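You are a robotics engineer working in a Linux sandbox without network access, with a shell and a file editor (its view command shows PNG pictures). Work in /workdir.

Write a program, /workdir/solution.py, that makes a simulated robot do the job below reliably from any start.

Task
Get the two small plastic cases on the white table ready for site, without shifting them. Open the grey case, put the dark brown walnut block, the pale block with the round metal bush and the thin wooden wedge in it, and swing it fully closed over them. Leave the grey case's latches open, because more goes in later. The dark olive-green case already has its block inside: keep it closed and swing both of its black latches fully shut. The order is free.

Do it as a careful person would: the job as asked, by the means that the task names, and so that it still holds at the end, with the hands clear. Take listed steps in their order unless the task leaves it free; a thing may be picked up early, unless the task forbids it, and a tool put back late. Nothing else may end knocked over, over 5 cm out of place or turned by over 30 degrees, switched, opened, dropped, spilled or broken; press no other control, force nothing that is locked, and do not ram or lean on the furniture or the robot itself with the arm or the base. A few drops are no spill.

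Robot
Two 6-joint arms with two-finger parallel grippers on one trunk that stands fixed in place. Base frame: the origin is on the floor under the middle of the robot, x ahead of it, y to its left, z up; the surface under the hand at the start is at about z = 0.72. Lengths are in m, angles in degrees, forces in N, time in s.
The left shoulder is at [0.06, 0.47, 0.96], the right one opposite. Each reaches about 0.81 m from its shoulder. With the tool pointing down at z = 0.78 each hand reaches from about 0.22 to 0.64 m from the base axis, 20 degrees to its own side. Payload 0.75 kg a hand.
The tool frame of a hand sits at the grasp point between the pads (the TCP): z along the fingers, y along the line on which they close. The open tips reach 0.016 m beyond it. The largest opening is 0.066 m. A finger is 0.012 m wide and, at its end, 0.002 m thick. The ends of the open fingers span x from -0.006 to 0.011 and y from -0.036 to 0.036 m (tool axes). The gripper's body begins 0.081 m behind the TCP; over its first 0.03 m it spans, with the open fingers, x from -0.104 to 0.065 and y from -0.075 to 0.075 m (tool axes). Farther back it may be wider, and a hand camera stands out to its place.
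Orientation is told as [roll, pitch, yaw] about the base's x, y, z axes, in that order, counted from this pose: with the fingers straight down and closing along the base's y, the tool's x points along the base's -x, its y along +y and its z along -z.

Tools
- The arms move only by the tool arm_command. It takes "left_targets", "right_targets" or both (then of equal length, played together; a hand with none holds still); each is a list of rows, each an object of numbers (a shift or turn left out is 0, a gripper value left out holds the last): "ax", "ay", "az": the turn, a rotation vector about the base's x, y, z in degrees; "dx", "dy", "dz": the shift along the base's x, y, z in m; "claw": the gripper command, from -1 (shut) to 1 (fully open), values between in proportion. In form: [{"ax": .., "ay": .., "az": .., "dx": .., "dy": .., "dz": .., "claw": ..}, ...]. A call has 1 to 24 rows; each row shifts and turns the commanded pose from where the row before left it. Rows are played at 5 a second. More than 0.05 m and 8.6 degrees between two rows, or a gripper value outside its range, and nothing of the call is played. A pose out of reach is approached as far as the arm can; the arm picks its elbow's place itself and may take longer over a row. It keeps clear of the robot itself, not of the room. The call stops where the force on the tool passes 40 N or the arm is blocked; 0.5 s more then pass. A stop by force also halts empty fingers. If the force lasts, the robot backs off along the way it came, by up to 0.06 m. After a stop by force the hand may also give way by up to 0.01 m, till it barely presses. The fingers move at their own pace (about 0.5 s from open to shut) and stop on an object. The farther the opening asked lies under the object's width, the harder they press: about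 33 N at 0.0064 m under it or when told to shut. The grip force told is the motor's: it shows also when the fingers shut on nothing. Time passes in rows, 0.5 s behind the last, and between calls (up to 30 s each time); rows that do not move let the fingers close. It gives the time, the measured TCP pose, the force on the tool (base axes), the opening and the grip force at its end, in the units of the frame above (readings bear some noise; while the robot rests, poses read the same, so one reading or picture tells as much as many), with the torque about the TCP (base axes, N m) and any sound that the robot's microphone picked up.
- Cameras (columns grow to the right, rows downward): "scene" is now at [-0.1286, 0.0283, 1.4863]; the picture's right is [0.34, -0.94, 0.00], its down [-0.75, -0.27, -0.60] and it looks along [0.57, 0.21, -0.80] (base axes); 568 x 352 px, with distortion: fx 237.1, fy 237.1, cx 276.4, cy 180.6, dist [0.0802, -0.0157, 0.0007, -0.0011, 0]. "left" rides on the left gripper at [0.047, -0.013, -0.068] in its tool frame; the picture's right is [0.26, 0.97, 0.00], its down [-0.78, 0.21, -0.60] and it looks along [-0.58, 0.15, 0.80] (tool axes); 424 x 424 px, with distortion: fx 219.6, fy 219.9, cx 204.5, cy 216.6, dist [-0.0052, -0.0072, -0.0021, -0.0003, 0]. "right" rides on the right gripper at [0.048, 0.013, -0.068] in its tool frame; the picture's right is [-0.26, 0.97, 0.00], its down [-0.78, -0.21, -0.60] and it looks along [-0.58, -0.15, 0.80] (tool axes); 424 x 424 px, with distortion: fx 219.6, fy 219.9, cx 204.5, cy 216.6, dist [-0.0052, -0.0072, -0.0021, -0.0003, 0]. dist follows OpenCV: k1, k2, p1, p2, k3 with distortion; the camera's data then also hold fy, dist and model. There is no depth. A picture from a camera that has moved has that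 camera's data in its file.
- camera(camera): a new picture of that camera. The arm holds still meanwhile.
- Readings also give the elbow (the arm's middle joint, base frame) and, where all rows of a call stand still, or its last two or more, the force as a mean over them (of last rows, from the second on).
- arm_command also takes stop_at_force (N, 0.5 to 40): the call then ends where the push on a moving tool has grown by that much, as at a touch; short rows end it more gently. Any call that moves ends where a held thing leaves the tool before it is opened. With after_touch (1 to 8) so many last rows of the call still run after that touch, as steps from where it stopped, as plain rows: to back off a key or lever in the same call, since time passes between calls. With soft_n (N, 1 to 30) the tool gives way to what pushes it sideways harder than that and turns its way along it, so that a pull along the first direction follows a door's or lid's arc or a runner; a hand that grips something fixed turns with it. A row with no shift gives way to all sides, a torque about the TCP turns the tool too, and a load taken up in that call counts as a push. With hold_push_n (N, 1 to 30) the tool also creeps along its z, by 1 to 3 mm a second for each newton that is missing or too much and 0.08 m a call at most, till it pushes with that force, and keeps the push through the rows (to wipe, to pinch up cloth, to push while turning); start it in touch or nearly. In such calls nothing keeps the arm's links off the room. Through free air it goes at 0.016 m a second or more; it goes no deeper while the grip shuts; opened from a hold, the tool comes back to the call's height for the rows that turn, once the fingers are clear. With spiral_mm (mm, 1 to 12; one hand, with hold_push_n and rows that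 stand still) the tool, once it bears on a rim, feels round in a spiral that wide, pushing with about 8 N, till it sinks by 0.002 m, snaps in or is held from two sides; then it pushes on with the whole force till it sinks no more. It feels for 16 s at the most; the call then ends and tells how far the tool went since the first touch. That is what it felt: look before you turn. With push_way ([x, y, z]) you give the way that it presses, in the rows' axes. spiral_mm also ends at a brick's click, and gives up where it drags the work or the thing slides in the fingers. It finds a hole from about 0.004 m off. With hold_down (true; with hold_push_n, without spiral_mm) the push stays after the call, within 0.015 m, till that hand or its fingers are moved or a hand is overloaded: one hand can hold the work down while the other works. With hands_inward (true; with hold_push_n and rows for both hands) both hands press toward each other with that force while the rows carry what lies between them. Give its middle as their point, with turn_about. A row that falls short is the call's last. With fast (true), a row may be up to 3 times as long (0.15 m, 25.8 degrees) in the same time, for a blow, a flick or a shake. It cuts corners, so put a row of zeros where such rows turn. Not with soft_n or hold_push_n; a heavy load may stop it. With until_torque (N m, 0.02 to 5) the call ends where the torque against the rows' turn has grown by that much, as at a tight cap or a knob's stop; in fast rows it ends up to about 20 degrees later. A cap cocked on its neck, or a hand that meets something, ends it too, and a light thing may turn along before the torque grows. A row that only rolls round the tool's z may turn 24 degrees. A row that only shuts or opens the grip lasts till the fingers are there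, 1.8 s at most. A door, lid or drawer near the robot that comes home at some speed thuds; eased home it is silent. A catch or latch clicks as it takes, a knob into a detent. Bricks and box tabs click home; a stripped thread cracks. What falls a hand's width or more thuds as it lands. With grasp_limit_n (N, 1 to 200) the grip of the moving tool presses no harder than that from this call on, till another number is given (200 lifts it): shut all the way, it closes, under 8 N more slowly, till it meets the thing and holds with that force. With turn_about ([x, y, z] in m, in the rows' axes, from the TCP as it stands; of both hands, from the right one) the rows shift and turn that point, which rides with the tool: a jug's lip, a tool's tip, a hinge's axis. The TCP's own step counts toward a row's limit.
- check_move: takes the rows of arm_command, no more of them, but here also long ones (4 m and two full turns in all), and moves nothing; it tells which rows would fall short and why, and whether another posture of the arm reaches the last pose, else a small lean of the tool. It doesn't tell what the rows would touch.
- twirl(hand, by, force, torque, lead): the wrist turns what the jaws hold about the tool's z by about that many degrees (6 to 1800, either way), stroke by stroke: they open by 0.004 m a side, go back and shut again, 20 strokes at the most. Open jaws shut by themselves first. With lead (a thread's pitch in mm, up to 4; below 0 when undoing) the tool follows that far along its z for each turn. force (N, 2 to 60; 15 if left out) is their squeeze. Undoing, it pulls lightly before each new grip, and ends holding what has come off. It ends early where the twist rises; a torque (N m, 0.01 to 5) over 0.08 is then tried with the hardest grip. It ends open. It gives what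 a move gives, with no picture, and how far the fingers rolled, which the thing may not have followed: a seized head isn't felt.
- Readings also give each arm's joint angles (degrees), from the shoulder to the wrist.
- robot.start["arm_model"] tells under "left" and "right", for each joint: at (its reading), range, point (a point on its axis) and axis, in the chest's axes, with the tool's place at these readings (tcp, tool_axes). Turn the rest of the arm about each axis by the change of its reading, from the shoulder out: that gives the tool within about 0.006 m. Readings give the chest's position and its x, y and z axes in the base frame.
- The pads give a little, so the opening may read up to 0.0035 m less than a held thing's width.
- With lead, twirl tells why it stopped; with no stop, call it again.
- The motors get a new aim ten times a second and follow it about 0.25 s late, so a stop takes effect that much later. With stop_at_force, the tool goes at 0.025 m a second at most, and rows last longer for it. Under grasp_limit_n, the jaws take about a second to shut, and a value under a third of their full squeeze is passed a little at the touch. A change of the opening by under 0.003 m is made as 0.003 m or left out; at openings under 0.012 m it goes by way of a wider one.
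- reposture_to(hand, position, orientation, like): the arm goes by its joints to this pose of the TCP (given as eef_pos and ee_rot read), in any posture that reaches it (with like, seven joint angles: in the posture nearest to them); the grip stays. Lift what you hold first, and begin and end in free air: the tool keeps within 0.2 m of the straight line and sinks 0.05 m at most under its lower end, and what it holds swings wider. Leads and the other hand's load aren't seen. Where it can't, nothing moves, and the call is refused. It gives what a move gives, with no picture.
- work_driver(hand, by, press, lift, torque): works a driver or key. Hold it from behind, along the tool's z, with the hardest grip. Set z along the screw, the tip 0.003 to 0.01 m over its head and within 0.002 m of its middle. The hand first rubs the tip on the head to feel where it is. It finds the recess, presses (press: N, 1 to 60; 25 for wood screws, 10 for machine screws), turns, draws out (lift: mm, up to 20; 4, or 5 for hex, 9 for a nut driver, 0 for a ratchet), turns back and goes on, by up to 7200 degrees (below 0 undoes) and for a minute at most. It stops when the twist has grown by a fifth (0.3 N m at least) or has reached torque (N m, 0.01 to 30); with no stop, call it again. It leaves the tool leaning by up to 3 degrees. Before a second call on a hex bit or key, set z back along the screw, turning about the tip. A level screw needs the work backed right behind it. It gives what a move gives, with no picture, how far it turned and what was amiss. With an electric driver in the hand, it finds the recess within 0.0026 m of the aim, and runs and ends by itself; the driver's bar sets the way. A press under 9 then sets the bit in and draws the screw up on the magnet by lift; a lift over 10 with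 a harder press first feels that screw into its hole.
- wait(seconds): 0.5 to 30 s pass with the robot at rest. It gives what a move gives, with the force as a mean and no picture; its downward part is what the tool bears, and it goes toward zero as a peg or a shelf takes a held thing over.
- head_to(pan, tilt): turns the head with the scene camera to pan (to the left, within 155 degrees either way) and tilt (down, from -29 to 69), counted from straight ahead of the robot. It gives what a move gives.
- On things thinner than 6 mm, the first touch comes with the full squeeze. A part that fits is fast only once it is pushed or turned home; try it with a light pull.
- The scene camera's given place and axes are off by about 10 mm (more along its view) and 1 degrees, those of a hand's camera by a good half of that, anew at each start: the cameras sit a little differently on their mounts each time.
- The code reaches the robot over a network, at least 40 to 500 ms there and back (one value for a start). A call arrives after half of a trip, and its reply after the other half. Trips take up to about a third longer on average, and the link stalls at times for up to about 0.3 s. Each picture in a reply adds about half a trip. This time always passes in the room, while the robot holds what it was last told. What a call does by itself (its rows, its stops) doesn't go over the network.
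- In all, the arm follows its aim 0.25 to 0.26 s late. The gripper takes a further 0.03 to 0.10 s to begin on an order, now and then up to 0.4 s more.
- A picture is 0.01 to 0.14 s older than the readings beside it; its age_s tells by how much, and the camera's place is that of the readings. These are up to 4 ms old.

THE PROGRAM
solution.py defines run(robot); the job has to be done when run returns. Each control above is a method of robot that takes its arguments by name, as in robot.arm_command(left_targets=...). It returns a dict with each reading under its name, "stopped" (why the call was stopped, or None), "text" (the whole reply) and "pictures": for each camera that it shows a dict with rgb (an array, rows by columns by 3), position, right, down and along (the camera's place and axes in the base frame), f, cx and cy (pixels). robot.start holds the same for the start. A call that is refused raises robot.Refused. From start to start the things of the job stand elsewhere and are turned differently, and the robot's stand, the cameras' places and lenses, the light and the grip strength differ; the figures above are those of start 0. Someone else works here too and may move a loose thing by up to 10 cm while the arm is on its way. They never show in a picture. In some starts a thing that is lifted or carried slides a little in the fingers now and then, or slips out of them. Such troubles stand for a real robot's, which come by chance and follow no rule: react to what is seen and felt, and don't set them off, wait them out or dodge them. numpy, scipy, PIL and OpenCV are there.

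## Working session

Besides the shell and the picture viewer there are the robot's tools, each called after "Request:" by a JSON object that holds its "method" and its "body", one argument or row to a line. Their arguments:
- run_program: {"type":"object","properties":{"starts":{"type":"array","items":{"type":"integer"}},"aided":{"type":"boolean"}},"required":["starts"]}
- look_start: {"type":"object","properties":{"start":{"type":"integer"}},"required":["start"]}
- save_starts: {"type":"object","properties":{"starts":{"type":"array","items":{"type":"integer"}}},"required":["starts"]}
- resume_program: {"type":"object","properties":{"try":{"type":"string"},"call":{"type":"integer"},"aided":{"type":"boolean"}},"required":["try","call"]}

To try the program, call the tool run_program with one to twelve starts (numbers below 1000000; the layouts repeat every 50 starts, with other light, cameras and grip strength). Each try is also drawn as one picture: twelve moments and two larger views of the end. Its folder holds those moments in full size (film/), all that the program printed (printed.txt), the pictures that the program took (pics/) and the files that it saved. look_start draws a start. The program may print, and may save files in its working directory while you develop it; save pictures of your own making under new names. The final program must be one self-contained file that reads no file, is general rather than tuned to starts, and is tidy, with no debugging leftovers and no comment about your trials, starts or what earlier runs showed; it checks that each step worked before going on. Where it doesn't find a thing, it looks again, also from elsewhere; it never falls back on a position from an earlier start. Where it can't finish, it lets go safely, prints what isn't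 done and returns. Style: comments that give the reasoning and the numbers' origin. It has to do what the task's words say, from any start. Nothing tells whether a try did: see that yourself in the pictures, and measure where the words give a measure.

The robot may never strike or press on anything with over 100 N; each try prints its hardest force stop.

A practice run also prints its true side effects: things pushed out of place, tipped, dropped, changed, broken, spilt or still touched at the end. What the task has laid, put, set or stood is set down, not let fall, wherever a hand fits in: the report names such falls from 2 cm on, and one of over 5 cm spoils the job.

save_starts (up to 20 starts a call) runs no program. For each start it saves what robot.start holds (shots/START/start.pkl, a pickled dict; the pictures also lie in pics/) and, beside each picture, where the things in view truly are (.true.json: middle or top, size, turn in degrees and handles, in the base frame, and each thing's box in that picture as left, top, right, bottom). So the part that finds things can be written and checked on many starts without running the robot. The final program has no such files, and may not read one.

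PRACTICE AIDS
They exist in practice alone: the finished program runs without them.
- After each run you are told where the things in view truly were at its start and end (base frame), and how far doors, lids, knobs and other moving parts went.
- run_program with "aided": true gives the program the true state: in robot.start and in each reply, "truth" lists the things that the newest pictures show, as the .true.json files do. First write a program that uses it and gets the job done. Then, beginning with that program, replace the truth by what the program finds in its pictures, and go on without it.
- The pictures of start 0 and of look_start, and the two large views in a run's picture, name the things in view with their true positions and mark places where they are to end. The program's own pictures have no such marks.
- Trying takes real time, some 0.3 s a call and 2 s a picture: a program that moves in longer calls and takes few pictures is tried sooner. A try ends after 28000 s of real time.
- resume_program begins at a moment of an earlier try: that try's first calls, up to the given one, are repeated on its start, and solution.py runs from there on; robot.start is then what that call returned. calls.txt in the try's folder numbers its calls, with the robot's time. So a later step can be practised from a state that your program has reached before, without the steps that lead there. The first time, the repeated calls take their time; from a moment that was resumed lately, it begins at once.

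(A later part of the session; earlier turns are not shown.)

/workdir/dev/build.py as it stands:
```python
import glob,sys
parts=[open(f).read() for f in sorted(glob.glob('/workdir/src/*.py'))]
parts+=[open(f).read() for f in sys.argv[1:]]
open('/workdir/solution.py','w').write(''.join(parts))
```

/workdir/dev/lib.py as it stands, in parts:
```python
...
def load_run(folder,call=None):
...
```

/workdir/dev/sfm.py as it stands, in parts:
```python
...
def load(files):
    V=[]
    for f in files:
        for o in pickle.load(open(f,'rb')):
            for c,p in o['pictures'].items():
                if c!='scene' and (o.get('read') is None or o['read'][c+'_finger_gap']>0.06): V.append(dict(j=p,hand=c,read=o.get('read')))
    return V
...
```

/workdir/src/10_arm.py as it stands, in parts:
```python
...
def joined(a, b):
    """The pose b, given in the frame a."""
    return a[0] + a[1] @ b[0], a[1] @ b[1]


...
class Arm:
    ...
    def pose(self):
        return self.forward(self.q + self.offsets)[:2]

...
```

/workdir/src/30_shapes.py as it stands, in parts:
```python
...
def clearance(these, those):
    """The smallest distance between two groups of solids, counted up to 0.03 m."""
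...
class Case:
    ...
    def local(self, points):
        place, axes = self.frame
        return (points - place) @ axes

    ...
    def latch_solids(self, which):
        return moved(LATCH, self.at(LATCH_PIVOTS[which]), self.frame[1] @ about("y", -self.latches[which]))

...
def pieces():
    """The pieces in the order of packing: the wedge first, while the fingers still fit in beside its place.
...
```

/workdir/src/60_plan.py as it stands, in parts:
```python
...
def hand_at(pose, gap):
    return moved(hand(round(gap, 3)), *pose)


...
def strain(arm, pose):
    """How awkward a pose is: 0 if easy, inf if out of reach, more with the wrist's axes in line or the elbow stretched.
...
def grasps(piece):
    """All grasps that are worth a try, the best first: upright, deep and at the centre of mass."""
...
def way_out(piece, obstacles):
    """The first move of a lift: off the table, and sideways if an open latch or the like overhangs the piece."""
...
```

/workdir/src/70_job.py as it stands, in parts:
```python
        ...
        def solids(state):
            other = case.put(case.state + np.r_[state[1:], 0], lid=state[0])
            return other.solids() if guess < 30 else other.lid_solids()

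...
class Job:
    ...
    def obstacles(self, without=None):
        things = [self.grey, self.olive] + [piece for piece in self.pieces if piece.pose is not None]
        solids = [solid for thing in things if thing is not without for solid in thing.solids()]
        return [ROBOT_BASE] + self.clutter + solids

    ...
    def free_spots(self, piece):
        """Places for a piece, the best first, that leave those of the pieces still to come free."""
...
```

View /workdir/runs/039_start44/film.png

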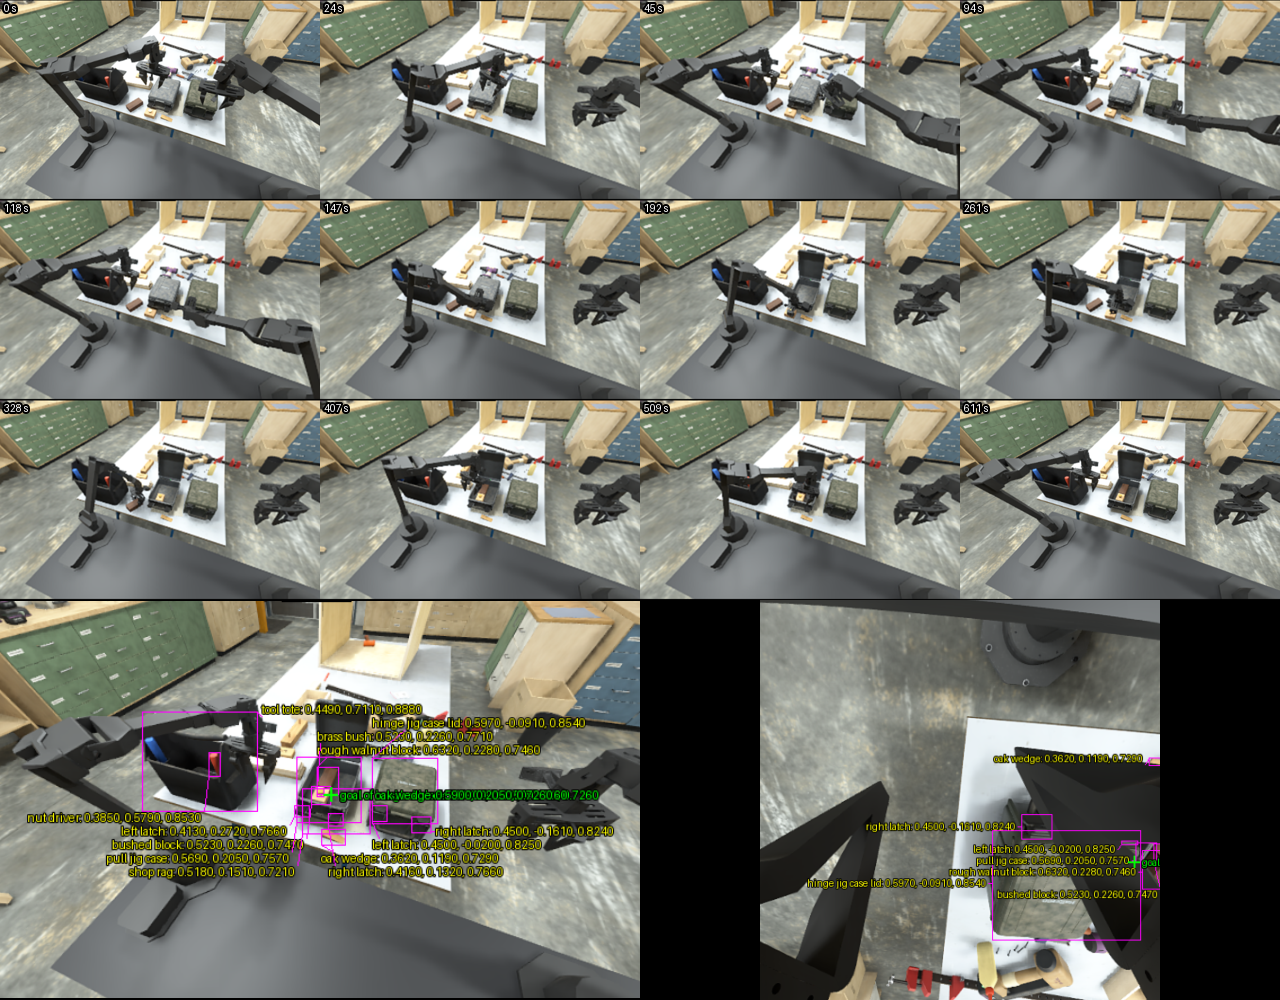

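View /workdir/runs/039_start41/film.png

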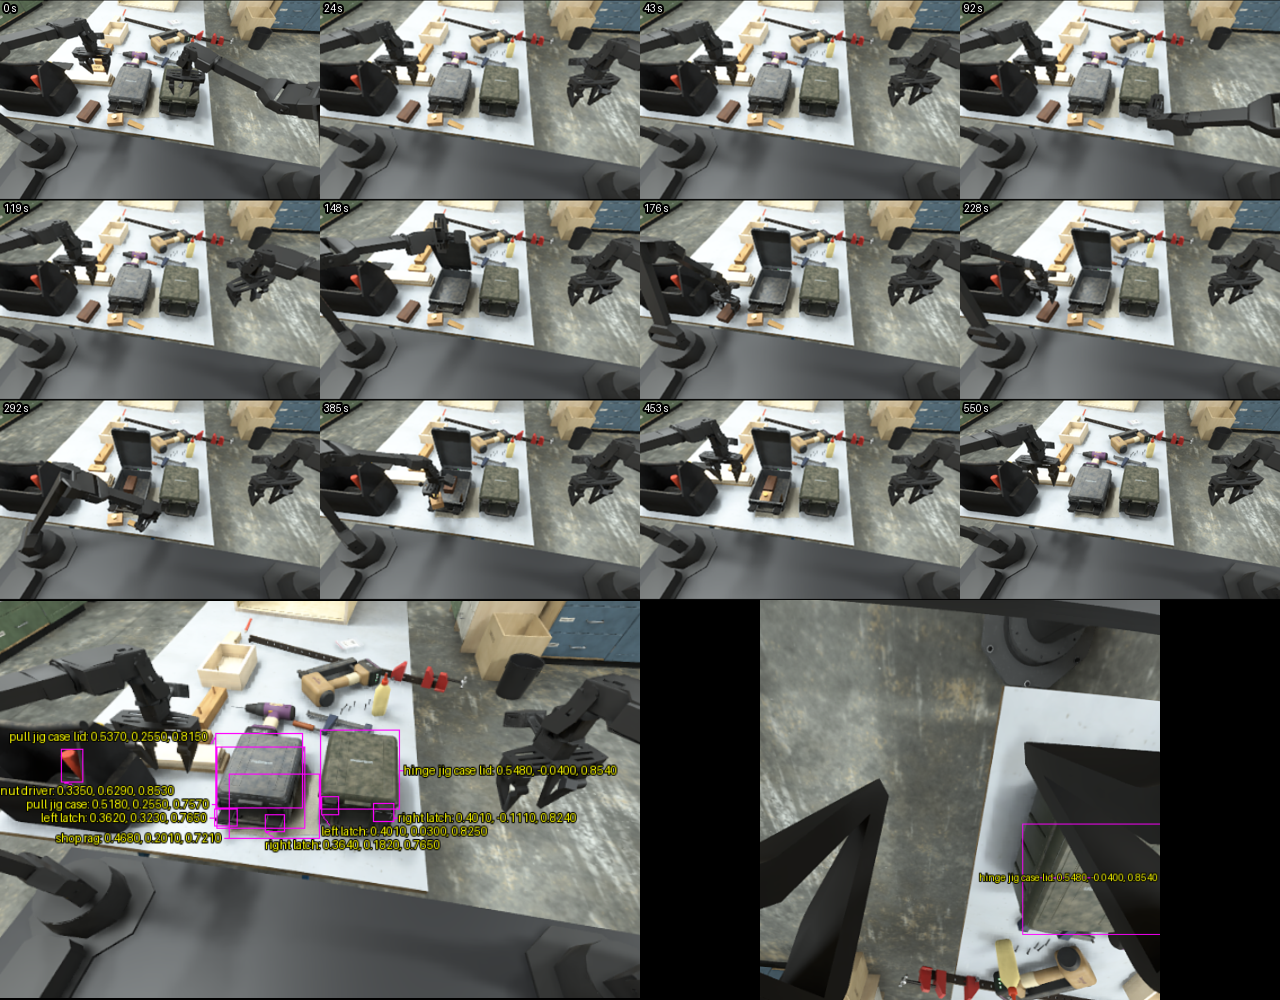

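```bash
cd /workdir && ls runs/039_start44 && ls runs/039_start44/pics | wc -l && head -5 runs/039_start44/calls.txt | cut -c1-250 && grep -n -i -E "left the tool|thud" runs/039_start4[014]/calls.txt | cut -c1-300; cat dev/lib.py
```

```text
calls.txt
film
film.png
pics
printed.txt
solution.py
208
1 2.5 s arm_command
2 4.5 s arm_command
3 4.8 s camera
4 6.7 s arm_command
5 7.1 s camera
import glob,pickle,json,sys,time,os
sys.path.insert(0,'/workdir/dev')
for f in sorted(glob.glob('/workdir/src/*.py')): exec(compile(open(f).read(),f,'exec'))
from ov import grid
np.set_printoptions(suppress=True,linewidth=180)
class Fake:
    def __init__(s,start): s.start=start
def load6(s,run='006'):
    start,log=pickle.load(open(f'/workdir/runs/{run}_start{s}/log.pkl','rb'))
    r=Fake(start);arms={h:Arm(r,h) for h in('left','right')}
    V=[View(arms[h],start['pictures'][h]) for h in arms]
    for h,o,p in log:
        if h=='scene': continue
        arms[h].take(o);V.append(View(arms[h],p))
    return start,list(arms.values()),V
def truth(s):
    T={}
    for c in ['scene','left','right']:
        for t in json.load(open(f'/workdir/shots/{s}/pics/000_{c}.true.json'))['things']:
            n=t['name']
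            if 'latch' in n: n=('olive ' if t['pivot'][2]>0.78 else 'grey ')+n
            T[n]=t
    return T
S6=[0,2,3,6,7,8,11,22]
def start_of(s): return pickle.load(open(f'/workdir/shots/{s}/start.pkl','rb'))
def arms_of(s,f='/workdir/dev/mounts2.pkl'):
    M=pickle.load(open(f,'rb'));r=Fake(start_of(s));A={}
    for h in('left','right'):
        a=Arm(r,h);a.mount=M[s,h][0];a.offsets=M[s,h][3];A[h]=a
    return A
def load_pic(A,f,gap=0.066):
    j=json.load(open(f+'.json')); j['rgb']=cv2.imread(f+'.png')[...,::-1]
    a=A[f.split('_')[-1]]; place,axes=camera_pose(j); tool=axes@a.nominal_mount[1].T; p=place-tool@a.nominal_mount[0]
    q=np.radians(a.robot.start[a.side+'_joint angles'])[a.JOINTS]; p0,R0=a.forward(q)[:2]; sp=turn_between(R0,tool)
    for k in np.linspace(0,1,9)[1:]: q,ok=a.inverse(p0+(p-p0)*k,turn(sp*k)@R0,q)
    a.q=q;a.gap=gap; return View(a,j)
def wire(v,segs,S=3,crop=None,gamma=0.5,col=(0,0,255)):
    im=cv2.resize(v.rgb[...,::-1],None,fx=S,fy=S,interpolation=cv2.INTER_CUBIC); im=(255*(im/255.)**gamma).astype(np.uint8)
    for a,b in segs:
        px=(v.project(np.linspace(a,b,6))+.5)*S-.5
        cv2.polylines(im,[(px*16).round().astype(np.int32)],False,col,1,cv2.LINE_AA,4)
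    if crop: im=im[crop[1]*S:crop[3]*S,crop[0]*S:crop[2]*S]
    return im
def box_segs(lo,hi,o=0):
    C=np.array([[(lo,hi)[i][0],(lo,hi)[j][1],(lo,hi)[k][2]] for i in(0,1) for j in(0,1) for k in(0,1)])+o
    return [(C[a],C[b]) for a in range(8) for b in range(a) if bin(a^b).count('1')==1]
def tri(obs):
    N=np.zeros((3,3));r=np.zeros(3)
    for v,px in obs:
        w=unit(v.local_rays([px])[0]@v.axes.T);P=np.eye(3)-np.outer(w,w);N+=P;r+=P@v.place
    X=np.linalg.solve(N,r);return X,[np.linalg.norm(v.project(X)-px).round(1) for v,px in obs]
def dots(v,solids,others=[],S=3,gamma=0.5,im=None,col=(0,0,255)):
    if im is None:
        im=cv2.resize(v.rgb[...,::-1],None,fx=S,fy=S,interpolation=cv2.INTER_CUBIC); im=(255*(im/255.)**gamma).astype(np.uint8)
    sh,ol=visible_edges(v,solids,others); P=np.vstack([s.points for s in solids])
    for p,o in zip((v.project(P[sh])+.5)*S-.5,ol[sh]): cv2.circle(im,tuple((p*16).round().astype(int).tolist()),18,col if o else (0,255,0),-1,cv2.LINE_AA,4)
    return im
def crop_to(im,v,P,S,size):
    c=((v.project(P).mean(0))*S).astype(int); x=np.clip(c[0]-size[0]//2,0,im.shape[1]-size[0]); y=np.clip(c[1]-size[1]//2,0,im.shape[0]-size[1]); return im[y:y+size[1],x:x+size[0]]
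def true_case(s,grey=True):
    T=truth(s); c=Case('grey',74) if grey else Case('olive',113); pre='grey ' if grey else 'olive '
    h=np.array(T['pull jig case lid' if grey else 'hinge jig case lid']['pivot']); l=np.array(T[pre+'left latch']['pivot']); r=np.array(T[pre+'right latch']['pivot']); m=(l+r)/2
    yaw=np.degrees(np.arctan2(h[1]-m[1],h[0]-m[0])); c.state=np.r_[h,yaw]; return c
def cal6(s):
    start,arms,V=load6(s); M=pickle.load(open('/workdir/dev/mounts2.pkl','rb'))
    for a in arms: a.mount=M[s,a.side][0]; a.offsets=M[s,a.side][3]
    for v in V: v.locate()
    for a in arms: a.white=table_white([v for v in V if v.arm is a])
    return start,arms,V
TN=['oak wedge','bushed block','rough walnut block']
def true_pieces(s):
    T=truth(s); P=pieces()
    for p,n in zip(P,TN): p.pose=(np.array(T[n]['centre']),about('z',T[n]['yaw']))
    return P
def load_run(folder,call=None):
    start,states,raw=pickle.load(open(f'/workdir/runs/{folder}/log.pkl','rb'))
    if not states or call is not None and not isinstance(call,int): states=pickle.load(open(f'/workdir/runs/{call}/log.pkl','rb'))[1]; call=None
    S=states[call or max(states)]; job=Job(Fake(start_of(int(folder.split('start')[1])) if 'left' not in start.get('pictures',{}) or 'arm_model' not in start else start))
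    for a in (job.left,job.right): a.clarity=1.0; a.__dict__.update(S['arms'][a.side])
    for c,v in zip((job.grey,job.olive),S['cases']): c.state,c.lid,c.latches=v
    for p,v in zip(job.pieces,S['pieces']): p.pose=v
    job.clutter=[Solid(c,0.01) for c in S['clutter']]; V={}
    for n,side,pic,q,gap in raw:
        a=getattr(job,side); a.q=q; a.gap=gap; V[n if n else side]=View(a,pic)
    return job,V
def note(*a): print(*a)
def sheet(ims,cols,f='/workdir/dev/m1.png'):
    h=max(i.shape[0] for i in ims); w=max(i.shape[1] for i in ims); ims=[np.pad(i,((0,h-i.shape[0]),(0,w-i.shape[1]),(0,0))) for i in ims]; ims+=[ims[0]*0]*(-len(ims)%cols)
    cv2.imwrite(f,np.vstack([np.hstack(ims[k:k+cols]) for k in range(0,len(ims),cols)]))
```

```bash
cd /workdir && cp solution.py dev/final_039.py && cp -r src dev/src_039 && python3 dev/build.py dev/spy.py
```

```text
(no output)
```

Request:
{"method": "run_program", "body": {
  "starts": [40,41,44],
  "aided": true
}}

```text
start 40: the program ran to its end; ended at 354 s after 202 calls; force stops 0; side effects: none; picture: runs/040_start40/film.png
truly, at the start (base frame, m): rough walnut block middle [0.437, 0.359, 0.74], turned 177.0 degrees; bushed block middle [0.359, 0.246, 0.741], turned 93.0 degrees; left latch middle [0.424, -0.07, 0.804], turned to 70.0 degrees (shut 0.0, open 70.0); right latch middle [0.424, -0.211, 0.804], turned to 70.0 degrees (shut 0.0, open 70.0); oak wedge middle [0.35, 0.04, 0.729], turned 90.0 degrees; left latch middle [0.413, 0.224, 0.765], turned to 70.0 degrees (shut 0.0, open 70.0); brass bush middle [0.359, 0.246, 0.765], slid to 0.0 (shut 0.0, open 0.016); right latch middle [0.415, 0.083, 0.765], turned to 70.0 degrees (shut 0.0, open 70.0); pull jig case lid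 middle [0.587, 0.155, 0.815], turned to -0.0 degrees (shut 0.0, open 105.0); shop rag middle [0.518, 0.101, 0.721], its own corners [[0.664, -0.01, 0.721], [0.622, 0.244, 0.721], [0.382, 0.21, 0.721], [0.423, -0.046, 0.721]], 100% lying open; pull jig case middle [0.569, 0.155, 0.757], turned -90.0 degrees; nut driver middle [0.385, 0.529, 0.853], turned 90.0 degrees; hinge jig case lid middle [0.598, -0.14, 0.854], turned to -0.0 degrees (shut 0.0, open 105.0)
truly, at the end (base frame, m): left latch middle [0.451, -0.07, 0.825], turned to 0.1 degrees (shut 0.0, open 70.0); right latch middle [0.451, -0.211, 0.824], turned to 0.0 degrees (shut 0.0, open 70.0); nut driver middle [0.385, 0.529, 0.853], turned 90.0 degrees; left latch middle [0.413, 0.224, 0.766], turned to 69.0 degrees (shut 0.0, open 70.0); right latch middle [0.413, 0.083, 0.765], turned to 70.0 degrees (shut 0.0, open 70.0); hinge jig case lid middle [0.598, -0.141, 0.854], turned to -0.0 degrees (shut 0.0, open 105.0); tool tote middle [0.449, 0.661, 0.888], turned 90.0 degrees; pull jig case lid middle [0.586, 0.154, 0.815], turned to -0.0 degrees (shut 0.0, open 105.0); screwdriver middle [0.503, 0.662, 0.74], turned 90.0 degrees; hinge jig case middle [0.579, -0.14, 0.776], turned -90.0 degrees; pull jig case middle [0.568, 0.154, 0.757], turned -90.0 degrees
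truly, parts that move: left latch turns from 0 (shut) to 70 (open) degrees: 70 at the start, 0.1 to 70 on the way, 0.1 at the end; right latch turns from 0 (shut) to 70 (open) degrees: 70 at the start, 0 to 70 on the way, 0 at the end; left latch turns from 0 (shut) to 70 (open) degrees: 70 at the start, 68.8 to 70 on the way, 69 at the end; brass bush slides from 0 (shut) to 16 (open) mm: 0 at the start, 0 to 0 on the way, 0 at the end; right latch turns from 0 (shut) to 70 (open) degrees: 70 at the start, 70 to 70 on the way, 70 at the end; pull jig case lid turns from 0 (shut) to 105 (open) degrees: -0 at the start, -0 to 82 on the way, -0 at the end; hinge jig case lid turns from 0 (shut) to 105 (open) degrees: -0 at the start, -0 to -0 on the way, -0 at the end; right latch turns from 0 (shut) to 70 (open) degrees: 70 at the start, 70 to 70 on the way, 70 at the end
Done.
cpu 39

start 41: the program ran to its end; ended at 361 s after 203 calls; force stops 0; side effects: none; picture: runs/040_start41/film.png
truly, at the start (base frame, m): rough walnut block middle [0.339, 0.457, 0.74], turned 170.0 degrees; bushed block middle [0.306, 0.292, 0.741], turned 104.0 degrees; left latch middle [0.374, 0.03, 0.804], turned to 70.0 degrees (shut 0.0, open 70.0); right latch middle [0.374, -0.11, 0.804], turned to 70.0 degrees (shut 0.0, open 70.0); oak wedge middle [0.299, 0.176, 0.729], turned -102.0 degrees; hinge jig case lid middle [0.548, -0.04, 0.854], turned to -0.0 degrees (shut 0.0, open 105.0); left latch middle [0.363, 0.324, 0.765], turned to 70.0 degrees (shut 0.0, open 70.0); pull jig case lid middle [0.537, 0.255, 0.815], turned to -0.0 degrees (shut 0.0, open 105.0); brass bush middle [0.305, 0.292, 0.765], slid to 0.0 (shut 0.0, open 0.016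); hinge jig case middle [0.529, -0.04, 0.776], turned -90.0 degrees; right latch middle [0.364, 0.183, 0.765], turned to 70.0 degrees (shut 0.0, open 70.0); pull jig case middle [0.519, 0.255, 0.757], turned -90.0 degrees; nut driver middle [0.335, 0.629, 0.853], turned 90.0 degrees; shop rag middle [0.468, 0.201, 0.721], its own corners [[0.613, 0.09, 0.721], [0.572, 0.345, 0.721], [0.332, 0.31, 0.721], [0.373, 0.055, 0.721]], 100% lying open; battery pack middle [0.712, 0.31, 0.758], turned 90.0 degrees; plywood strip middle [0.583, 0.644, 0.765], turned 95.0 degrees
truly, at the end (base frame, m): left latch middle [0.401, 0.03, 0.825], turned to 0.1 degrees (shut 0.0, open 70.0); right latch middle [0.401, -0.111, 0.824], turned to 0.0 degrees (shut 0.0, open 70.0); left latch middle [0.362, 0.327, 0.765], turned to 70.0 degrees (shut 0.0, open 70.0); nut driver middle [0.335, 0.629, 0.853], turned 90.0 degrees; right latch middle [0.362, 0.186, 0.765], turned to 70.0 degrees (shut 0.0, open 70.0); pull jig case lid middle [0.535, 0.256, 0.815], turned to -0.0 degrees (shut 0.0, open 105.0); pull jig case middle [0.517, 0.256, 0.757], turned -90.0 degrees; shop rag middle [0.468, 0.201, 0.721], its own corners [[0.613, 0.09, 0.721], [0.572, 0.345, 0.721], [0.332, 0.31, 0.721], [0.373, 0.054, 0.721]], 100% lying open; hinge jig case lid middle [0.548, -0.04, 0.854], turned to -0.0 degrees (shut 0.0, open 105.0)
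truly, parts that move: left latch turns from 0 (shut) to 70 (open) degrees: 70 at the start, 0.1 to 70 on the way, 0.1 at the end; right latch turns from 0 (shut) to 70 (open) degrees: 70 at the start, 0 to 70 on the way, 0 at the end; hinge jig case lid turns from 0 (shut) to 105 (open) degrees: -0 at the start, -0 to -0 on the way, -0 at the end; left latch turns from 0 (shut) to 70 (open) degrees: 70 at the start, 70 to 70 on the way, 70 at the end; pull jig case lid turns from 0 (shut) to 105 (open) degrees: -0 at the start, -0 to 81.7 on the way, -0 at the end; brass bush slides from 0 (shut) to 16 (open) mm: 0 at the start, 0 to 0 on the way, 0 at the end; right latch turns from 0 (shut) to 70 (open) degrees: 70 at the start, 70 to 70 on the way, 70 at the end; right latch turns from 0 (shut) to 70 (open) degrees: 24.3 at the start, 0.1 to 24.3 on the way, 0.1 at the end
Done.
cpu 36

start 44: the program ran to its end; ended at 609 s after 295 calls; force stops 0; side effects: jig case lid was changed; picture: runs/040_start44/film.png
truly, at the start (base frame, m): rough walnut block middle [0.39, 0.405, 0.74], turned 151.0 degrees; bushed block middle [0.355, 0.25, 0.741], turned 90.0 degrees; left latch middle [0.424, -0.02, 0.804], turned to 70.0 degrees (shut 0.0, open 70.0); right latch middle [0.424, -0.161, 0.804], turned to 70.0 degrees (shut 0.0, open 70.0); oak wedge middle [0.362, 0.119, 0.729], turned -92.0 degrees; brass bush middle [0.354, 0.25, 0.765], slid to 0.0 (shut 0.0, open 0.016); right latch middle [0.415, 0.133, 0.765], turned to 70.0 degrees (shut 0.0, open 70.0); left latch middle [0.414, 0.274, 0.765], turned to 70.0 degrees (shut 0.0, open 70.0); hinge jig case lid middle [0.598, -0.09, 0.854], turned to -0.0 degrees (shut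 0.0, open 105.0); pull jig case lid middle [0.587, 0.205, 0.815], turned to -0.0 degrees (shut 0.0, open 105.0); shop rag middle [0.518, 0.151, 0.721], its own corners [[0.664, 0.04, 0.721], [0.622, 0.295, 0.721], [0.382, 0.26, 0.721], [0.423, 0.004, 0.721]], 100% lying open; nut driver middle [0.385, 0.579, 0.853], turned 90.0 degrees
truly, at the end (base frame, m): rough walnut block middle [0.625, 0.227, 0.746], turned 1.0 degrees; pull jig case inside top [0.589, 0.204, 0.726], turned -89.0 degrees; bushed block middle [0.51, 0.227, 0.747], turned -178.0 degrees; left latch middle [0.451, -0.02, 0.825], turned to 0.1 degrees (shut 0.0, open 70.0); right latch middle [0.451, -0.161, 0.824], turned to 0.0 degrees (shut 0.0, open 70.0); oak wedge middle [0.362, 0.119, 0.729], turned -92.0 degrees; nut driver middle [0.385, 0.579, 0.853], turned 90.0 degrees; left latch middle [0.412, 0.271, 0.766], turned to 69.9 degrees (shut 0.0, open 70.0); brass bush middle [0.51, 0.227, 0.771], slid to 0.0 (shut 0.0, open 0.016); right latch middle [0.415, 0.13, 0.766], turned to 69.9 degrees (shut 0.0, open 70.0); hinge jig case lid middle [0.598, -0.09, 0.854], turned to -0.0 degrees (shut 0.0, open 105.0); pull jig case middle [0.568, 0.203, 0.757], turned -89.0 degrees; shop rag middle [0.518, 0.151, 0.721], its own corners [[0.663, 0.04, 0.721], [0.622, 0.295, 0.721], [0.382, 0.26, 0.721], [0.423, 0.004, 0.721]], 100% lying open; tool tote middle [0.449, 0.711, 0.888], turned 90.0 degrees
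truly, parts that move: left latch turns from 0 (shut) to 70 (open) degrees: 70 at the start, 0.1 to 70 on the way, 0.1 at the end; right latch turns from 0 (shut) to 70 (open) degrees: 70 at the start, 0 to 70 on the way, 0 at the end; brass bush slides from 0 (shut) to 16 (open) mm: 0 at the start, 0 to 0 on the way, 0 at the end; right latch turns from 0 (shut) to 70 (open) degrees: 70 at the start, 70 to 70 on the way, 70 at the end; left latch turns from 0 (shut) to 70 (open) degrees: 70 at the start, 70 to 70 on the way, 70 at the end; hinge jig case lid turns from 0 (shut) to 105 (open) degrees: -0 at the start, -0 to -0 on the way, -0 at the end; pull jig case lid turns from 0 (shut) to 105 (open) degrees: -0 at the start, -0 to 82.4 on the way, 82.3 at the end; right latch turns from 0 (shut) to 70 (open) degrees: 70 at the start, 70 to 70 on the way, 70 at the end
A step failed: the left arm was stopped: stopped in row 20 (left hand): the held thing left the tool; the commanded pose is now the measured one.
A step failed: there is no room to grasp the wedge.
A step failed: there is no room to grasp the wedge.
A step failed: there is no room to grasp the wedge.
A step failed: there is no room to grasp the wedge.
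A step failed: there is no room to grasp the wedge.
A step failed: there is no room to grasp the wedge.
A step failed: there is no room to grasp the wedge.
Not done: the wedge is not in the grey case; the grey case is not closed.
cpu 80
```

Request:
{"method": "save_starts", "body": {
  "starts": [40,41,44]
}}

```text
shots/40: start.pkl, pics/000_scene.true.json, pics/000_right.true.json, pics/000_left.true.json
shots/41: start.pkl, pics/000_scene.true.json, pics/000_right.true.json, pics/000_left.true.json
shots/44: start.pkl, pics/000_scene.true.json, pics/000_right.true.json, pics/000_left.true.json
```

```bash
cd /workdir && python3 dev/digest.py 040 | cut -c1-330; sed -n 1,70p runs/040_start44/notes.txt | cut -c1-230
```

```text
== 040_start40
   cal 0.93 0.64 0.68 w0.74 e4 b0.46 e4 w0.56 e4 rf 3/0.54 L14 rf 0/0.56 L14 rf 1/0.58 lid 81.9/0.53 
   c91 wedge c0 r20 s0 n0.49 e5 n0.53 e5 h0.56 e4 h0.64 e4 s0.69 e4 
   c115 bushed c2 r6 s16 n0.41 e3 n0.40 e3 h0.41 e3 h0.39 e5 s0.49 e5 
   c144 walnut c1 r17 s0 n0.67 e4 n0.65 e4 h0.66 e4 h0.62 e4 feel[0.3, -0.4, 4.4] feel[1.9, -0.8, 10.0] s0.55 e4 lid 81.9/0.55 pinch 0.0175 18:2 18:3 18:2 19:4 lid 0.0/0.59
== 040_start41
   cal 0.94 0.63 0.61 w0.73 e1 b0.43 e2 w0.55 e2 rf 1/0.51 L14 rf 2/0.53 L14 rf 2/0.56 lid 81.8/0.51 
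   c88 walnut c0 r24 s0 n0.64 e2 n0.68 e1 h0.59 e1 h0.57 e2 feel[4.1, -1.8, 11.3] s0.55 e2 
   c113 wedge c2 r2 s0 n0.47 e3 n0.42 e2 h0.38 e9 SLID[-9.9, 3.4, 5.0, 2.3] h0.50 e4 SLID[5.3, 0.1, -2.4, -1.4] s0.64 e3 
   c141 bushed c4 r9 s8 n0.42 e2 n0.39 e2 h0.38 e1 h0.43 e2 s0.50 e2 lid 81.9/0.56 pinch 0.0168 17:3 18:3 18:2 19:4 lid 0.1/0.53
== 040_start44
   cal 0.90 0.60 0.59 w0.77 e3 b0.44 e3 w0.57 e3 rf 4/0.53 L10 rf 1/0.55 L10 rf 3/0.56 lid 82.5/0.51 
   c91 bushed c2 r9 s8 n0.41 e5 n0.36 e4 h0.32 e5 SLID[-0.7, -0.2, 0.6, -4.3] 
   !! c105 STOPPED stopped in row 20 (left hand): the held thing left the tool; the commanded pose is now the measured one 
   !! c105 EXTRA {'stopped in row 20 (left hand)': 'the held thing left the tool; the commanded pose is now the measured one'} [] 
   !! c105 TROUBLE the left arm was stopped: stopped in row 20 (left hand): the held thing left the tool; the commanded pose is now the measured one lid 82.4/0.75 0.50 w0.77 e4 b0.60 e3 w0.56 e3 
   c124 bushed c0 r25 s0 n0.63 e5 n0.60 e5 h0.59 e5 h0.67 e5 s0.32 e21 
   c153 walnut c1 r22 s0 n0.67 e4 n0.68 e3 h0.55 e3 h0.57 e5 s0.56 e5 
   !! c178 TROUBLE there is no room to grasp the wedge lid 85.9/0.72 0.51 w0.55 e3 
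   !! c198 TROUBLE there is no room to grasp the wedge lid 83.8/0.74 0.53 w0.54 e3 
   !! c217 TROUBLE there is no room to grasp the wedge lid 84.3/0.72 0.49 w0.56 e3 
   !! c236 TROUBLE there is no room to grasp the wedge lid 83.7/0.71 0.51 w0.54 e3 
   !! c255 TROUBLE there is no room to grasp the wedge lid 82.3/0.75 0.53 w0.54 e3 
   !! c274 TROUBLE there is no room to grasp the wedge lid 84.7/0.71 0.49 w0.56 e3 
   !! c293 TROUBLE there is no room to grasp the wedge
[48 c35] calibration 0.9 [0.0007 0.0007]
[48 c35] grey case [0.7317 0.2096 0.7907 0.6599] 0.6
[48 c35] olive case [ 0.7433 -0.0889  0.8292  0.168 ] 0.59
[48 c35] walnut block [388.3 407.3 738.8] yaw 151.3 tilt 0.0 0.77 TRUE roughlock [390 405 740] 151.0 0
[48 c35] bushed block [354.3 252.3 738.9] yaw 89.8 tilt 0.0 0.44 TRUE bushelock [355 250 741] 90.0 1 | brassbush 0.0
[48 c35] wedge [361.1 121.5 727.8] yaw -92.5 tilt 0.0 0.57 TRUE oak wedge [362 119 729] -92.0 0
[48 c35] mark pull  l -0.0 | hinge l -0.0 | pull c [569 205 757] -90.0 0
[77 c40] refit olive case [-2.2 -2.5  2.5 -0.3] 0.53
[92 c49] HEARD click
[96 c52] latch 1 10 [(0, np.float64(0.49)), (9, np.float64(0.45)), (22, np.float64(0.36)), (42, np.float64(0.29)), (52, np.float64(0.18)), (68, np.float64(0.18))]
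[96 c52] mark hinge l -0.0 | hingec [579 -90 776] -90.0 0 | pull  l -0.0 | pull c [569 205 757] -90.0 0
[102 c56] refit olive case [ 0.2 -1.4  0.4 -0.2] 0.55
[117 c65] HEARD click
[121 c68] latch 0 10 [(0, np.float64(0.51)), (14, np.float64(0.46)), (23, np.float64(0.35)), (43, np.float64(0.26)), (57, np.float64(0.18)), (71, np.float64(0.2))]
[128 c70] mark hinge l -0.0 | hingec [579 -90 776] -90.0 0 | pull  l -0.0 | pull c [569 205 757] -90.0 0
[136 c74] refit grey case [-2.3 -1.9 -0.7 -0.3] 0.56
[170 c91] lid [82.5  0.   0.1 -3.1] 0.51
[170 c91] mark pull  l 80.5 | pull c [569 205 758] -90.0 1 | hinge l -0.0
[170 c91] pack bushed block cost 2.4 room 9 hold [-28.   0.  16.] shift [-8.  0.  4.]
[179 c95] near bushed block [352.4 253.1 737.8] yaw 90.1 tilt 0.0 0.41 TRUE bushelock [355 250 741] 90.0 1 | brassbush 0.0
[179 c95] near wedge [360.7 118.9 724.8] yaw -92.0 tilt 0.0 0.54 TRUE oak wedge [362 119 729] -92.0 0
[179 c95] near walnut block None 0.0 TRUE roughlock [390 405 740] 151.0 0
[182 c97] near bushed block [352.5 252.6 738.6] yaw 90.1 tilt 0.0 0.36 TRUE bushelock [355 250 741] 90.0 1 | brassbush 0.0
[182 c97] near wedge [360.  119.2 725.8] yaw -92.4 tilt 0.0 0.53 TRUE oak wedge [362 119 729] -92.0 0
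[182 c97] near walnut block None 0.0 TRUE roughlock [390 405 740] 151.0 0
[187 c99]    feel [-1.3  1.2  0.6] [ 3.  -2.2  6.6]
[188 c100]    feel [-0.4  0.8  0.3] [-8.2  7.8  6.2]
[190 c101] gap 0.0597
[194 c104] in hand [-0.7 -0.2  0.6 -4.3] 0.32 0.28 gap 0.0597 [344.  247.7 830.6] yaw 90.2 tilt 4.0 TRUE bushelock [347 247 835] 89.0 1 | brassbush 0.0
[200 c105] STOPPED stopped in row 20 (left hand): the held thing left the tool; the commanded pose is now the measured one
[200 c105] EXTRA {'stopped in row 20 (left hand)': 'the held thing left the tool; the commanded pose is now the measured one'} []
[200 c105] TROUBLE the left arm was stopped: stopped in row 20 (left hand): the held thing left the tool; the commanded pose is now the measured one
[202 c106] mark pull c [569 205 758] -90.0 1 | pull  l 80.5 | hinge l -0.0 | hingec [579 -90 776] -90.0 0
[238 c124] lid [82.4  0.   2.   2.7] 0.75
[238 c124] grey case [0.7304 0.2094 0.792  1.0564] 0.5
[238 c124] walnut block [388.5 407.9 738.2] yaw 151.5 tilt 0.0 0.77 TRUE roughlock [390 405 740] 151.0 0
[238 c124] bushed block [547.5 203.9 744.4] yaw -166.2 tilt 177.9 0.6 TRUE bushelock [548 202 747] -166.0 0 | brassbush 0.0
[238 c124] wedge [360.9 121.5 728.2] yaw -92.5 tilt 0.0 0.56 TRUE oak wedge [362 119 729] -92.0 0
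[238 c124] mark hinge l -0.0 | pull c [569 203 758] -89.0 0
[238 c124] pack bushed block cost 0.1 room 25 hold [ 3. -0. -5.] shift [0. 0. 4.]
[266 c129] near bushed block [545.6 205.1 744.5] yaw -165.9 tilt 177.9 0.63 TRUE bushelock [548 202 747] -166.0 0 | brassbush 0.0
[266 c129] near wedge [360.7 122.  728.2] yaw -92.1 tilt 0.0 0.34 TRUE oak wedge [362 119 729] -92.0 0
[266 c129] near walnut block None 0.0 TRUE roughlock [390 405 740] 151.0 0
[270 c132] near bushed block [545.2 205.  744.1] yaw -165.5 tilt 177.9 0.6 TRUE bushelock [548 202 747] -166.0 0 | brassbush 0.0
[270 c132] near wedge [359.4 121.5 728.3] yaw -92.8 tilt 0.0 0.14 TRUE oak wedge [362 119 729] -92.0 0
[270 c132] near walnut block None 0.0 TRUE roughlock [390 405 740] 151.0 0
[280 c138]    feel [-1.4  0.8 -0.4] [-14.7   7.8   5. ]
[282 c139]    feel [-2.1  0.8  0.6] [-15.    8.    5.7]
[283 c140] gap 0.0597
[286 c142] in hand [ 3.1  0.3  0.7 -0.2] 0.59 0.59 gap 0.0597 [550.  205.7 836.6] yaw -165.4 tilt 178.2 TRUE bushelock [553 202 839] -166.0 0 | brassbush 0.0
[289 c144] in hand [ 0.1  0.  -0.1 -0.4] 0.67 0.67 gap 0.0597 [509.8 227.5 866.6] yaw -179.0 tilt 179.5 TRUE bushelock [512 224 869] -179.0 2 | brassbush 0.0
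[292 c146]    feel [-1.2 -0.5  0.5] [ 2.3 -1.9  4.2]
[294 c147]    feel [-0.3  2.   0.3] [ 2.9 -1.   4.8]
[296 c148]    feel [-1.3 -1.1 -0. ] [-1.   0.1  4.7]
[298 c149]    feel [-1.7 -0.5 -0.8] [ 1.9 -2.1  4.4]
[303 c153] set [506.2 228.1 767.8] yaw -178.6 tilt 180.0 [-4.8  1.8 -0.2] 0.32 TRUE bushelock [510 227 747] -178.0 0 | brassbush 0.0
[303 c153] mark pull c [568 203 757] -89.0 0 | pull  l 82.4 | hinge l -0.0 | hingec [579 -90 776] -90.0 0
[303 c153] pack walnut block cost 0.9 room 22 hold [-21.   0.   5.] shift [0. 0. 4.]
[317 c157] near walnut block [388.6 407.3 737.7] yaw 151.6 tilt 0.0 0.67 TRUE roughlock [390 405 740] 151.0 0
[317 c157] near wedge None 0.0 TRUE oak wedge [362 119 729] -92.0 0
[320 c160] near walnut block [388.6 406.8 737.6] yaw 151.5 tilt 0.0 0.68 TRUE roughlock [390 405 740] 151.0 0
[320 c160] near wedge None 0.0 TRUE oak wedge [362 119 729] -92.0 0
[324 c162]    feel [-0.8  1.4  0.4] [-1.3 -0.7  5.7]
[326 c163]    feel [0.  0.4 0.5] [3.4 0.4 5.9]
[328 c164] gap 0.0597
[330 c166] in hand [-0.1  0.9 -0.4  0.6] 0.55 0.55 gap 0.0597 [388.8 407.4 830.4] yaw 151.5 tilt 0.9 TRUE roughlock [389 405 832] 151.0 0
[340 c169] in hand [ 0.5 -0.  -0.1 -0.7] 0.57 0.57 gap 0.0597 [623.9 231.2 826.7] yaw 1.5 tilt 4.6 TRUE roughlock [626 227 829] 2.0 5
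[344 c171]    feel [-3.3  1.7  2.8] [ 3.9 -0.1  4. ]
[345 c172]    feel [-0.2  0.2  3.4] [-21.   10.    1.9]
[347 c173]    feel [-0.2 -0.7  0.1] [-13.6   6.5   3.2]
```

```bash
cd /workdir && ls runs/039_start44/pics | head -8; cat runs/039_start44/pics/$(ls runs/039_start44/pics | grep json | sed -n 30p); cat > dev/t46.py <<'E'
import glob,json,sys,numpy as np
for s in (40,41,44):
    calls=[l.split() for l in open(f'/workdir/runs/039_start{s}/calls.txt')]
    cams=[(int(c[0]),c[1]) for c in calls if c[3]=='camera']
    F=sorted(glob.glob(f'/workdir/runs/039_start{s}/pics/*.json'))
    print(s,len(F),len(cams))
    out=[]
    for f in F:
        j=json.load(open(f))
        if 'position' in j and 'left' in f: out.append(f.split('/')[-1][:3]+str((np.array(j['position'])*1000).round().astype(int).tolist()).replace(' ',''))
    print(' '.join(out[10:62]))
E
python3 dev/t46.py
```

```text
000_left.json
000_left.png
000_right.json
000_right.png
000_scene.json
000_scene.png
003_left.json
003_left.png
{"position": [0.3391, 0.2735, 0.881], "right": [0.9472, 0.3185, -0.0373], "down": [0.2705, -0.7315, 0.6259], "along": [0.172, -0.603, -0.7789], "f": 219.6, "cx": 204.5, "cy": 216.6, "fy": 219.9, "dist": [-0.0052, -0.0072, -0.0021, -0.0003, 0], "model": "radial", "age_s": 0.028}40 58 55
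088[309,201,899] 090[349,197,874] 108[529,196,1159] 112[337,41,880] 116[337,48,837] 125[339,52,902] 129[584,131,908] 139[580,132,912] 144[344,313,892] 147[344,313,853] 159[330,320,917] 162[454,159,911] 172[456,158,924] 175[450,345,888] 179[439,347,862] 189[293,225,1077] 191[407,221,1034] 193[397,360,1035] 195[273,368,1126] 197[192,250,982] 200[250,84,1028] 202[356,52,1019] 204[279,98,1115] 206[250,332,1100] 211[462,344,887] 213[451,346,859] 224[440,344,913] 227[647,190,910] 237[646,190,922] 240[539,196,1081] 244[588,197,1075] 273[329,194,890]
41 83 80
087[260,291,908] 089[298,286,877] 107[479,288,1167] 112[318,452,887] 114[313,451,859] 123[292,232,1066] 126[407,226,1032] 128[398,365,1036] 130[275,376,1122] 133[195,257,982] 135[251,90,1025] 137[356,54,1015] 140[280,103,1110] 142[251,339,1098] 146[330,453,886] 148[325,453,860] 159[317,454,910] 163[606,285,909] 172[605,284,923] 180[283,54,833] 183[286,74,797] 189[293,85,868] 194[300,267,1078] 196[423,259,1034] 198[413,398,1038] 200[289,409,1123] 203[209,291,982] 205[266,124,1025] 207[369,88,1016] 209[296,138,1110] 211[266,373,1099] 216[351,287,920] 218[349,286,878] 225[351,277,942] 230[449,228,940] 240[450,226,946] 243[318,232,1074] 245[435,226,1031] 247[428,362,1037] 249[302,374,1121] 252[222,257,983] 254[279,88,1024] 256[383,53,1015] 258[310,102,1109] 260[279,339,1102] 264[280,247,1069] 266[401,241,1032] 268[394,377,1038] 270[269,391,1122] 272[188,271,982] 274[246,104,1024] 276[349,68,1015]
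44 104 101
092[302,265,896] 095[346,261,868] 112[528,259,1151] 116[339,274,881] 119[336,276,852] 134[289,222,1078] 136[408,231,1040] 138[392,362,1036] 140[271,368,1126] 143[190,254,988] 145[254,87,1037] 147[359,57,1027] 150[284,106,1119] 152[245,334,1104] 156[326,248,895] 158[324,255,857] 166[324,259,916] 169[533,247,944] 179[535,246,949] 184[385,395,889] 186[379,397,860] 195[374,399,910] 198[645,250,904] 208[644,250,917] 213[298,263,1088] 215[423,264,1037] 217[406,397,1036] 219[287,402,1126] 221[204,287,988] 224[267,123,1038] 226[375,89,1024] 228[295,140,1119] 230[262,366,1102] 234[312,232,1075] 236[439,230,1040] 238[420,364,1036] 240[301,368,1127] 242[220,253,987] 244[281,88,1037] 247[390,59,1027] 249[311,105,1118] 251[276,334,1107] 254[277,244,1078] 256[403,243,1040] 259[387,378,1035] 261[265,380,1125] 263[184,268,988] 265[248,102,1035] 267[354,70,1028] 269[275,119,1119] 272[241,348,1102] 275[312,258,1077]
```

```bash
cd /workdir && cat > dev/t47.py <<'E'
from lib import *
job,V=load_run('040_start44',91)
w=job.pieces[0]; arm=job.left
print('wedge local', (job.grey.local(w.pose[0])*1000).round())
obs=job.obstacles(w); free=job.free_spots(w); print(len(free), free[0][0])
print('way out',way_out(w,obs))
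names=['base']+['clutter']*len(job.clutter)
rows=[]
for g in grasps(w):
    tool=joined(w.pose,g.hold)
    for gap in (g.gap,):
        H=hand_at(tool,gap)
        r=[(clearance([h],[o]),i,k) for i,h in enumerate(H) for k,o in enumerate(obs)]
        rows.append((min(r),g.cost,(g.hold[0]*1000).round(),np.degrees(np.arccos(-tool[1][2,2])).round(),strain(arm,tool)))
rows.sort(key=lambda r:-r[0][0])
for r in rows[:14]: print(round(r[0][0]*1000,1),r[0][1:],(job.grey.local(obs[r[0][2]].corners).mean(0)*1000).round(),round(r[1],1),*r[2:])
print((job.grey.local(job.grey.latch_solids(1)[0].corners)*1000).round(), (job.grey.local(job.grey.latch_solids(1)[1].corners)*1000).round())
print((job.grey.local(w.solids()[0].corners)*1000).round())
E
cd dev && python3 t47.py
```

```text
wedge local [-369.  -84.  -62.]
364 2.034263503759018e-29
way out [0.    0.    0.004]
8.6 (0, 6) [-316.  -70.  -28.] 2.6 [16.  0.  4.] 40.0 inf
6.4 (1, 6) [-316.  -70.  -28.] 2.6 [11.  0.  9.] 40.0 1.156556791140132
4.1 (0, 6) [-316.  -70.  -28.] 2.1 [10.  0.  4.] 40.0 1.1679531108150352
2.8 (0, 6) [-316.  -70.  -28.] 1.8 [14.  0.  6.] 30.0 0.248276714748074
1.1 (1, 6) [-316.  -70.  -28.] 2.1 [5. 0. 9.] 40.0 0.8728308987865933
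-0.7 (0, 6) [-316.  -70.  -28.] 1.9 [4. 0. 4.] 40.0 0.8824281456237192
-0.7 (1, 6) [-316.  -70.  -28.] 1.8 [ 8.  0. 10.] 30.0 0.1426248660846203
-2.9 (0, 6) [-316.  -70.  -28.] 1.4 [8. 0. 6.] 30.0 0.15134705426709394
-4.3 (1, 6) [-316.  -70.  -28.] 1.9 [-1.  0.  9.] 40.0 0.6440719904474038
-4.9 (0, 6) [-316.  -70.  -28.] 1.3 [12.  0.  8.] 20.0 0.0
-5.1 (1, 6) [-316.  -70.  -28.] 1.3 [-42.   0.   8.] 20.0 0.0
-5.8 (0, 6) [-316.  -70.  -28.] 1.8 [-2.  0.  4.] 40.0 0.652135705856777
-6.6 (1, 6) [-316.  -70.  -28.] 1.4 [ 2.  0. 10.] 30.0 0.07478086906721708
-7.4 (1, 7) [-342.  -70.  -25.] 0.5 [-28.   0.  10.] 10.0 0.0
[[-290.  -91.  -40.]
 [-343.  -91.  -20.]
 [-290.  -50.  -40.]
 [-343.  -50.  -20.]
 [-289.  -91.  -36.]
 [-341.  -91.  -17.]
 [-289.  -50.  -36.]
 [-341.  -50.  -17.]] [[-341.  -86.  -30.]
 [-345.  -86.  -28.]
 [-341.  -55.  -30.]
 [-345.  -55.  -28.]
 [-338.  -86.  -22.]
 [-343.  -86.  -20.]
 [-338.  -55.  -22.]
 [-343.  -55.  -20.]]
[[-382.  -38.  -71.]
 [-382.  -38.  -53.]
 [-352.  -40.  -71.]
 [-352.  -40.  -53.]
 [-386. -128.  -71.]
 [-386. -128.  -68.]
 [-356. -130.  -71.]
 [-356. -130.  -68.]]
```

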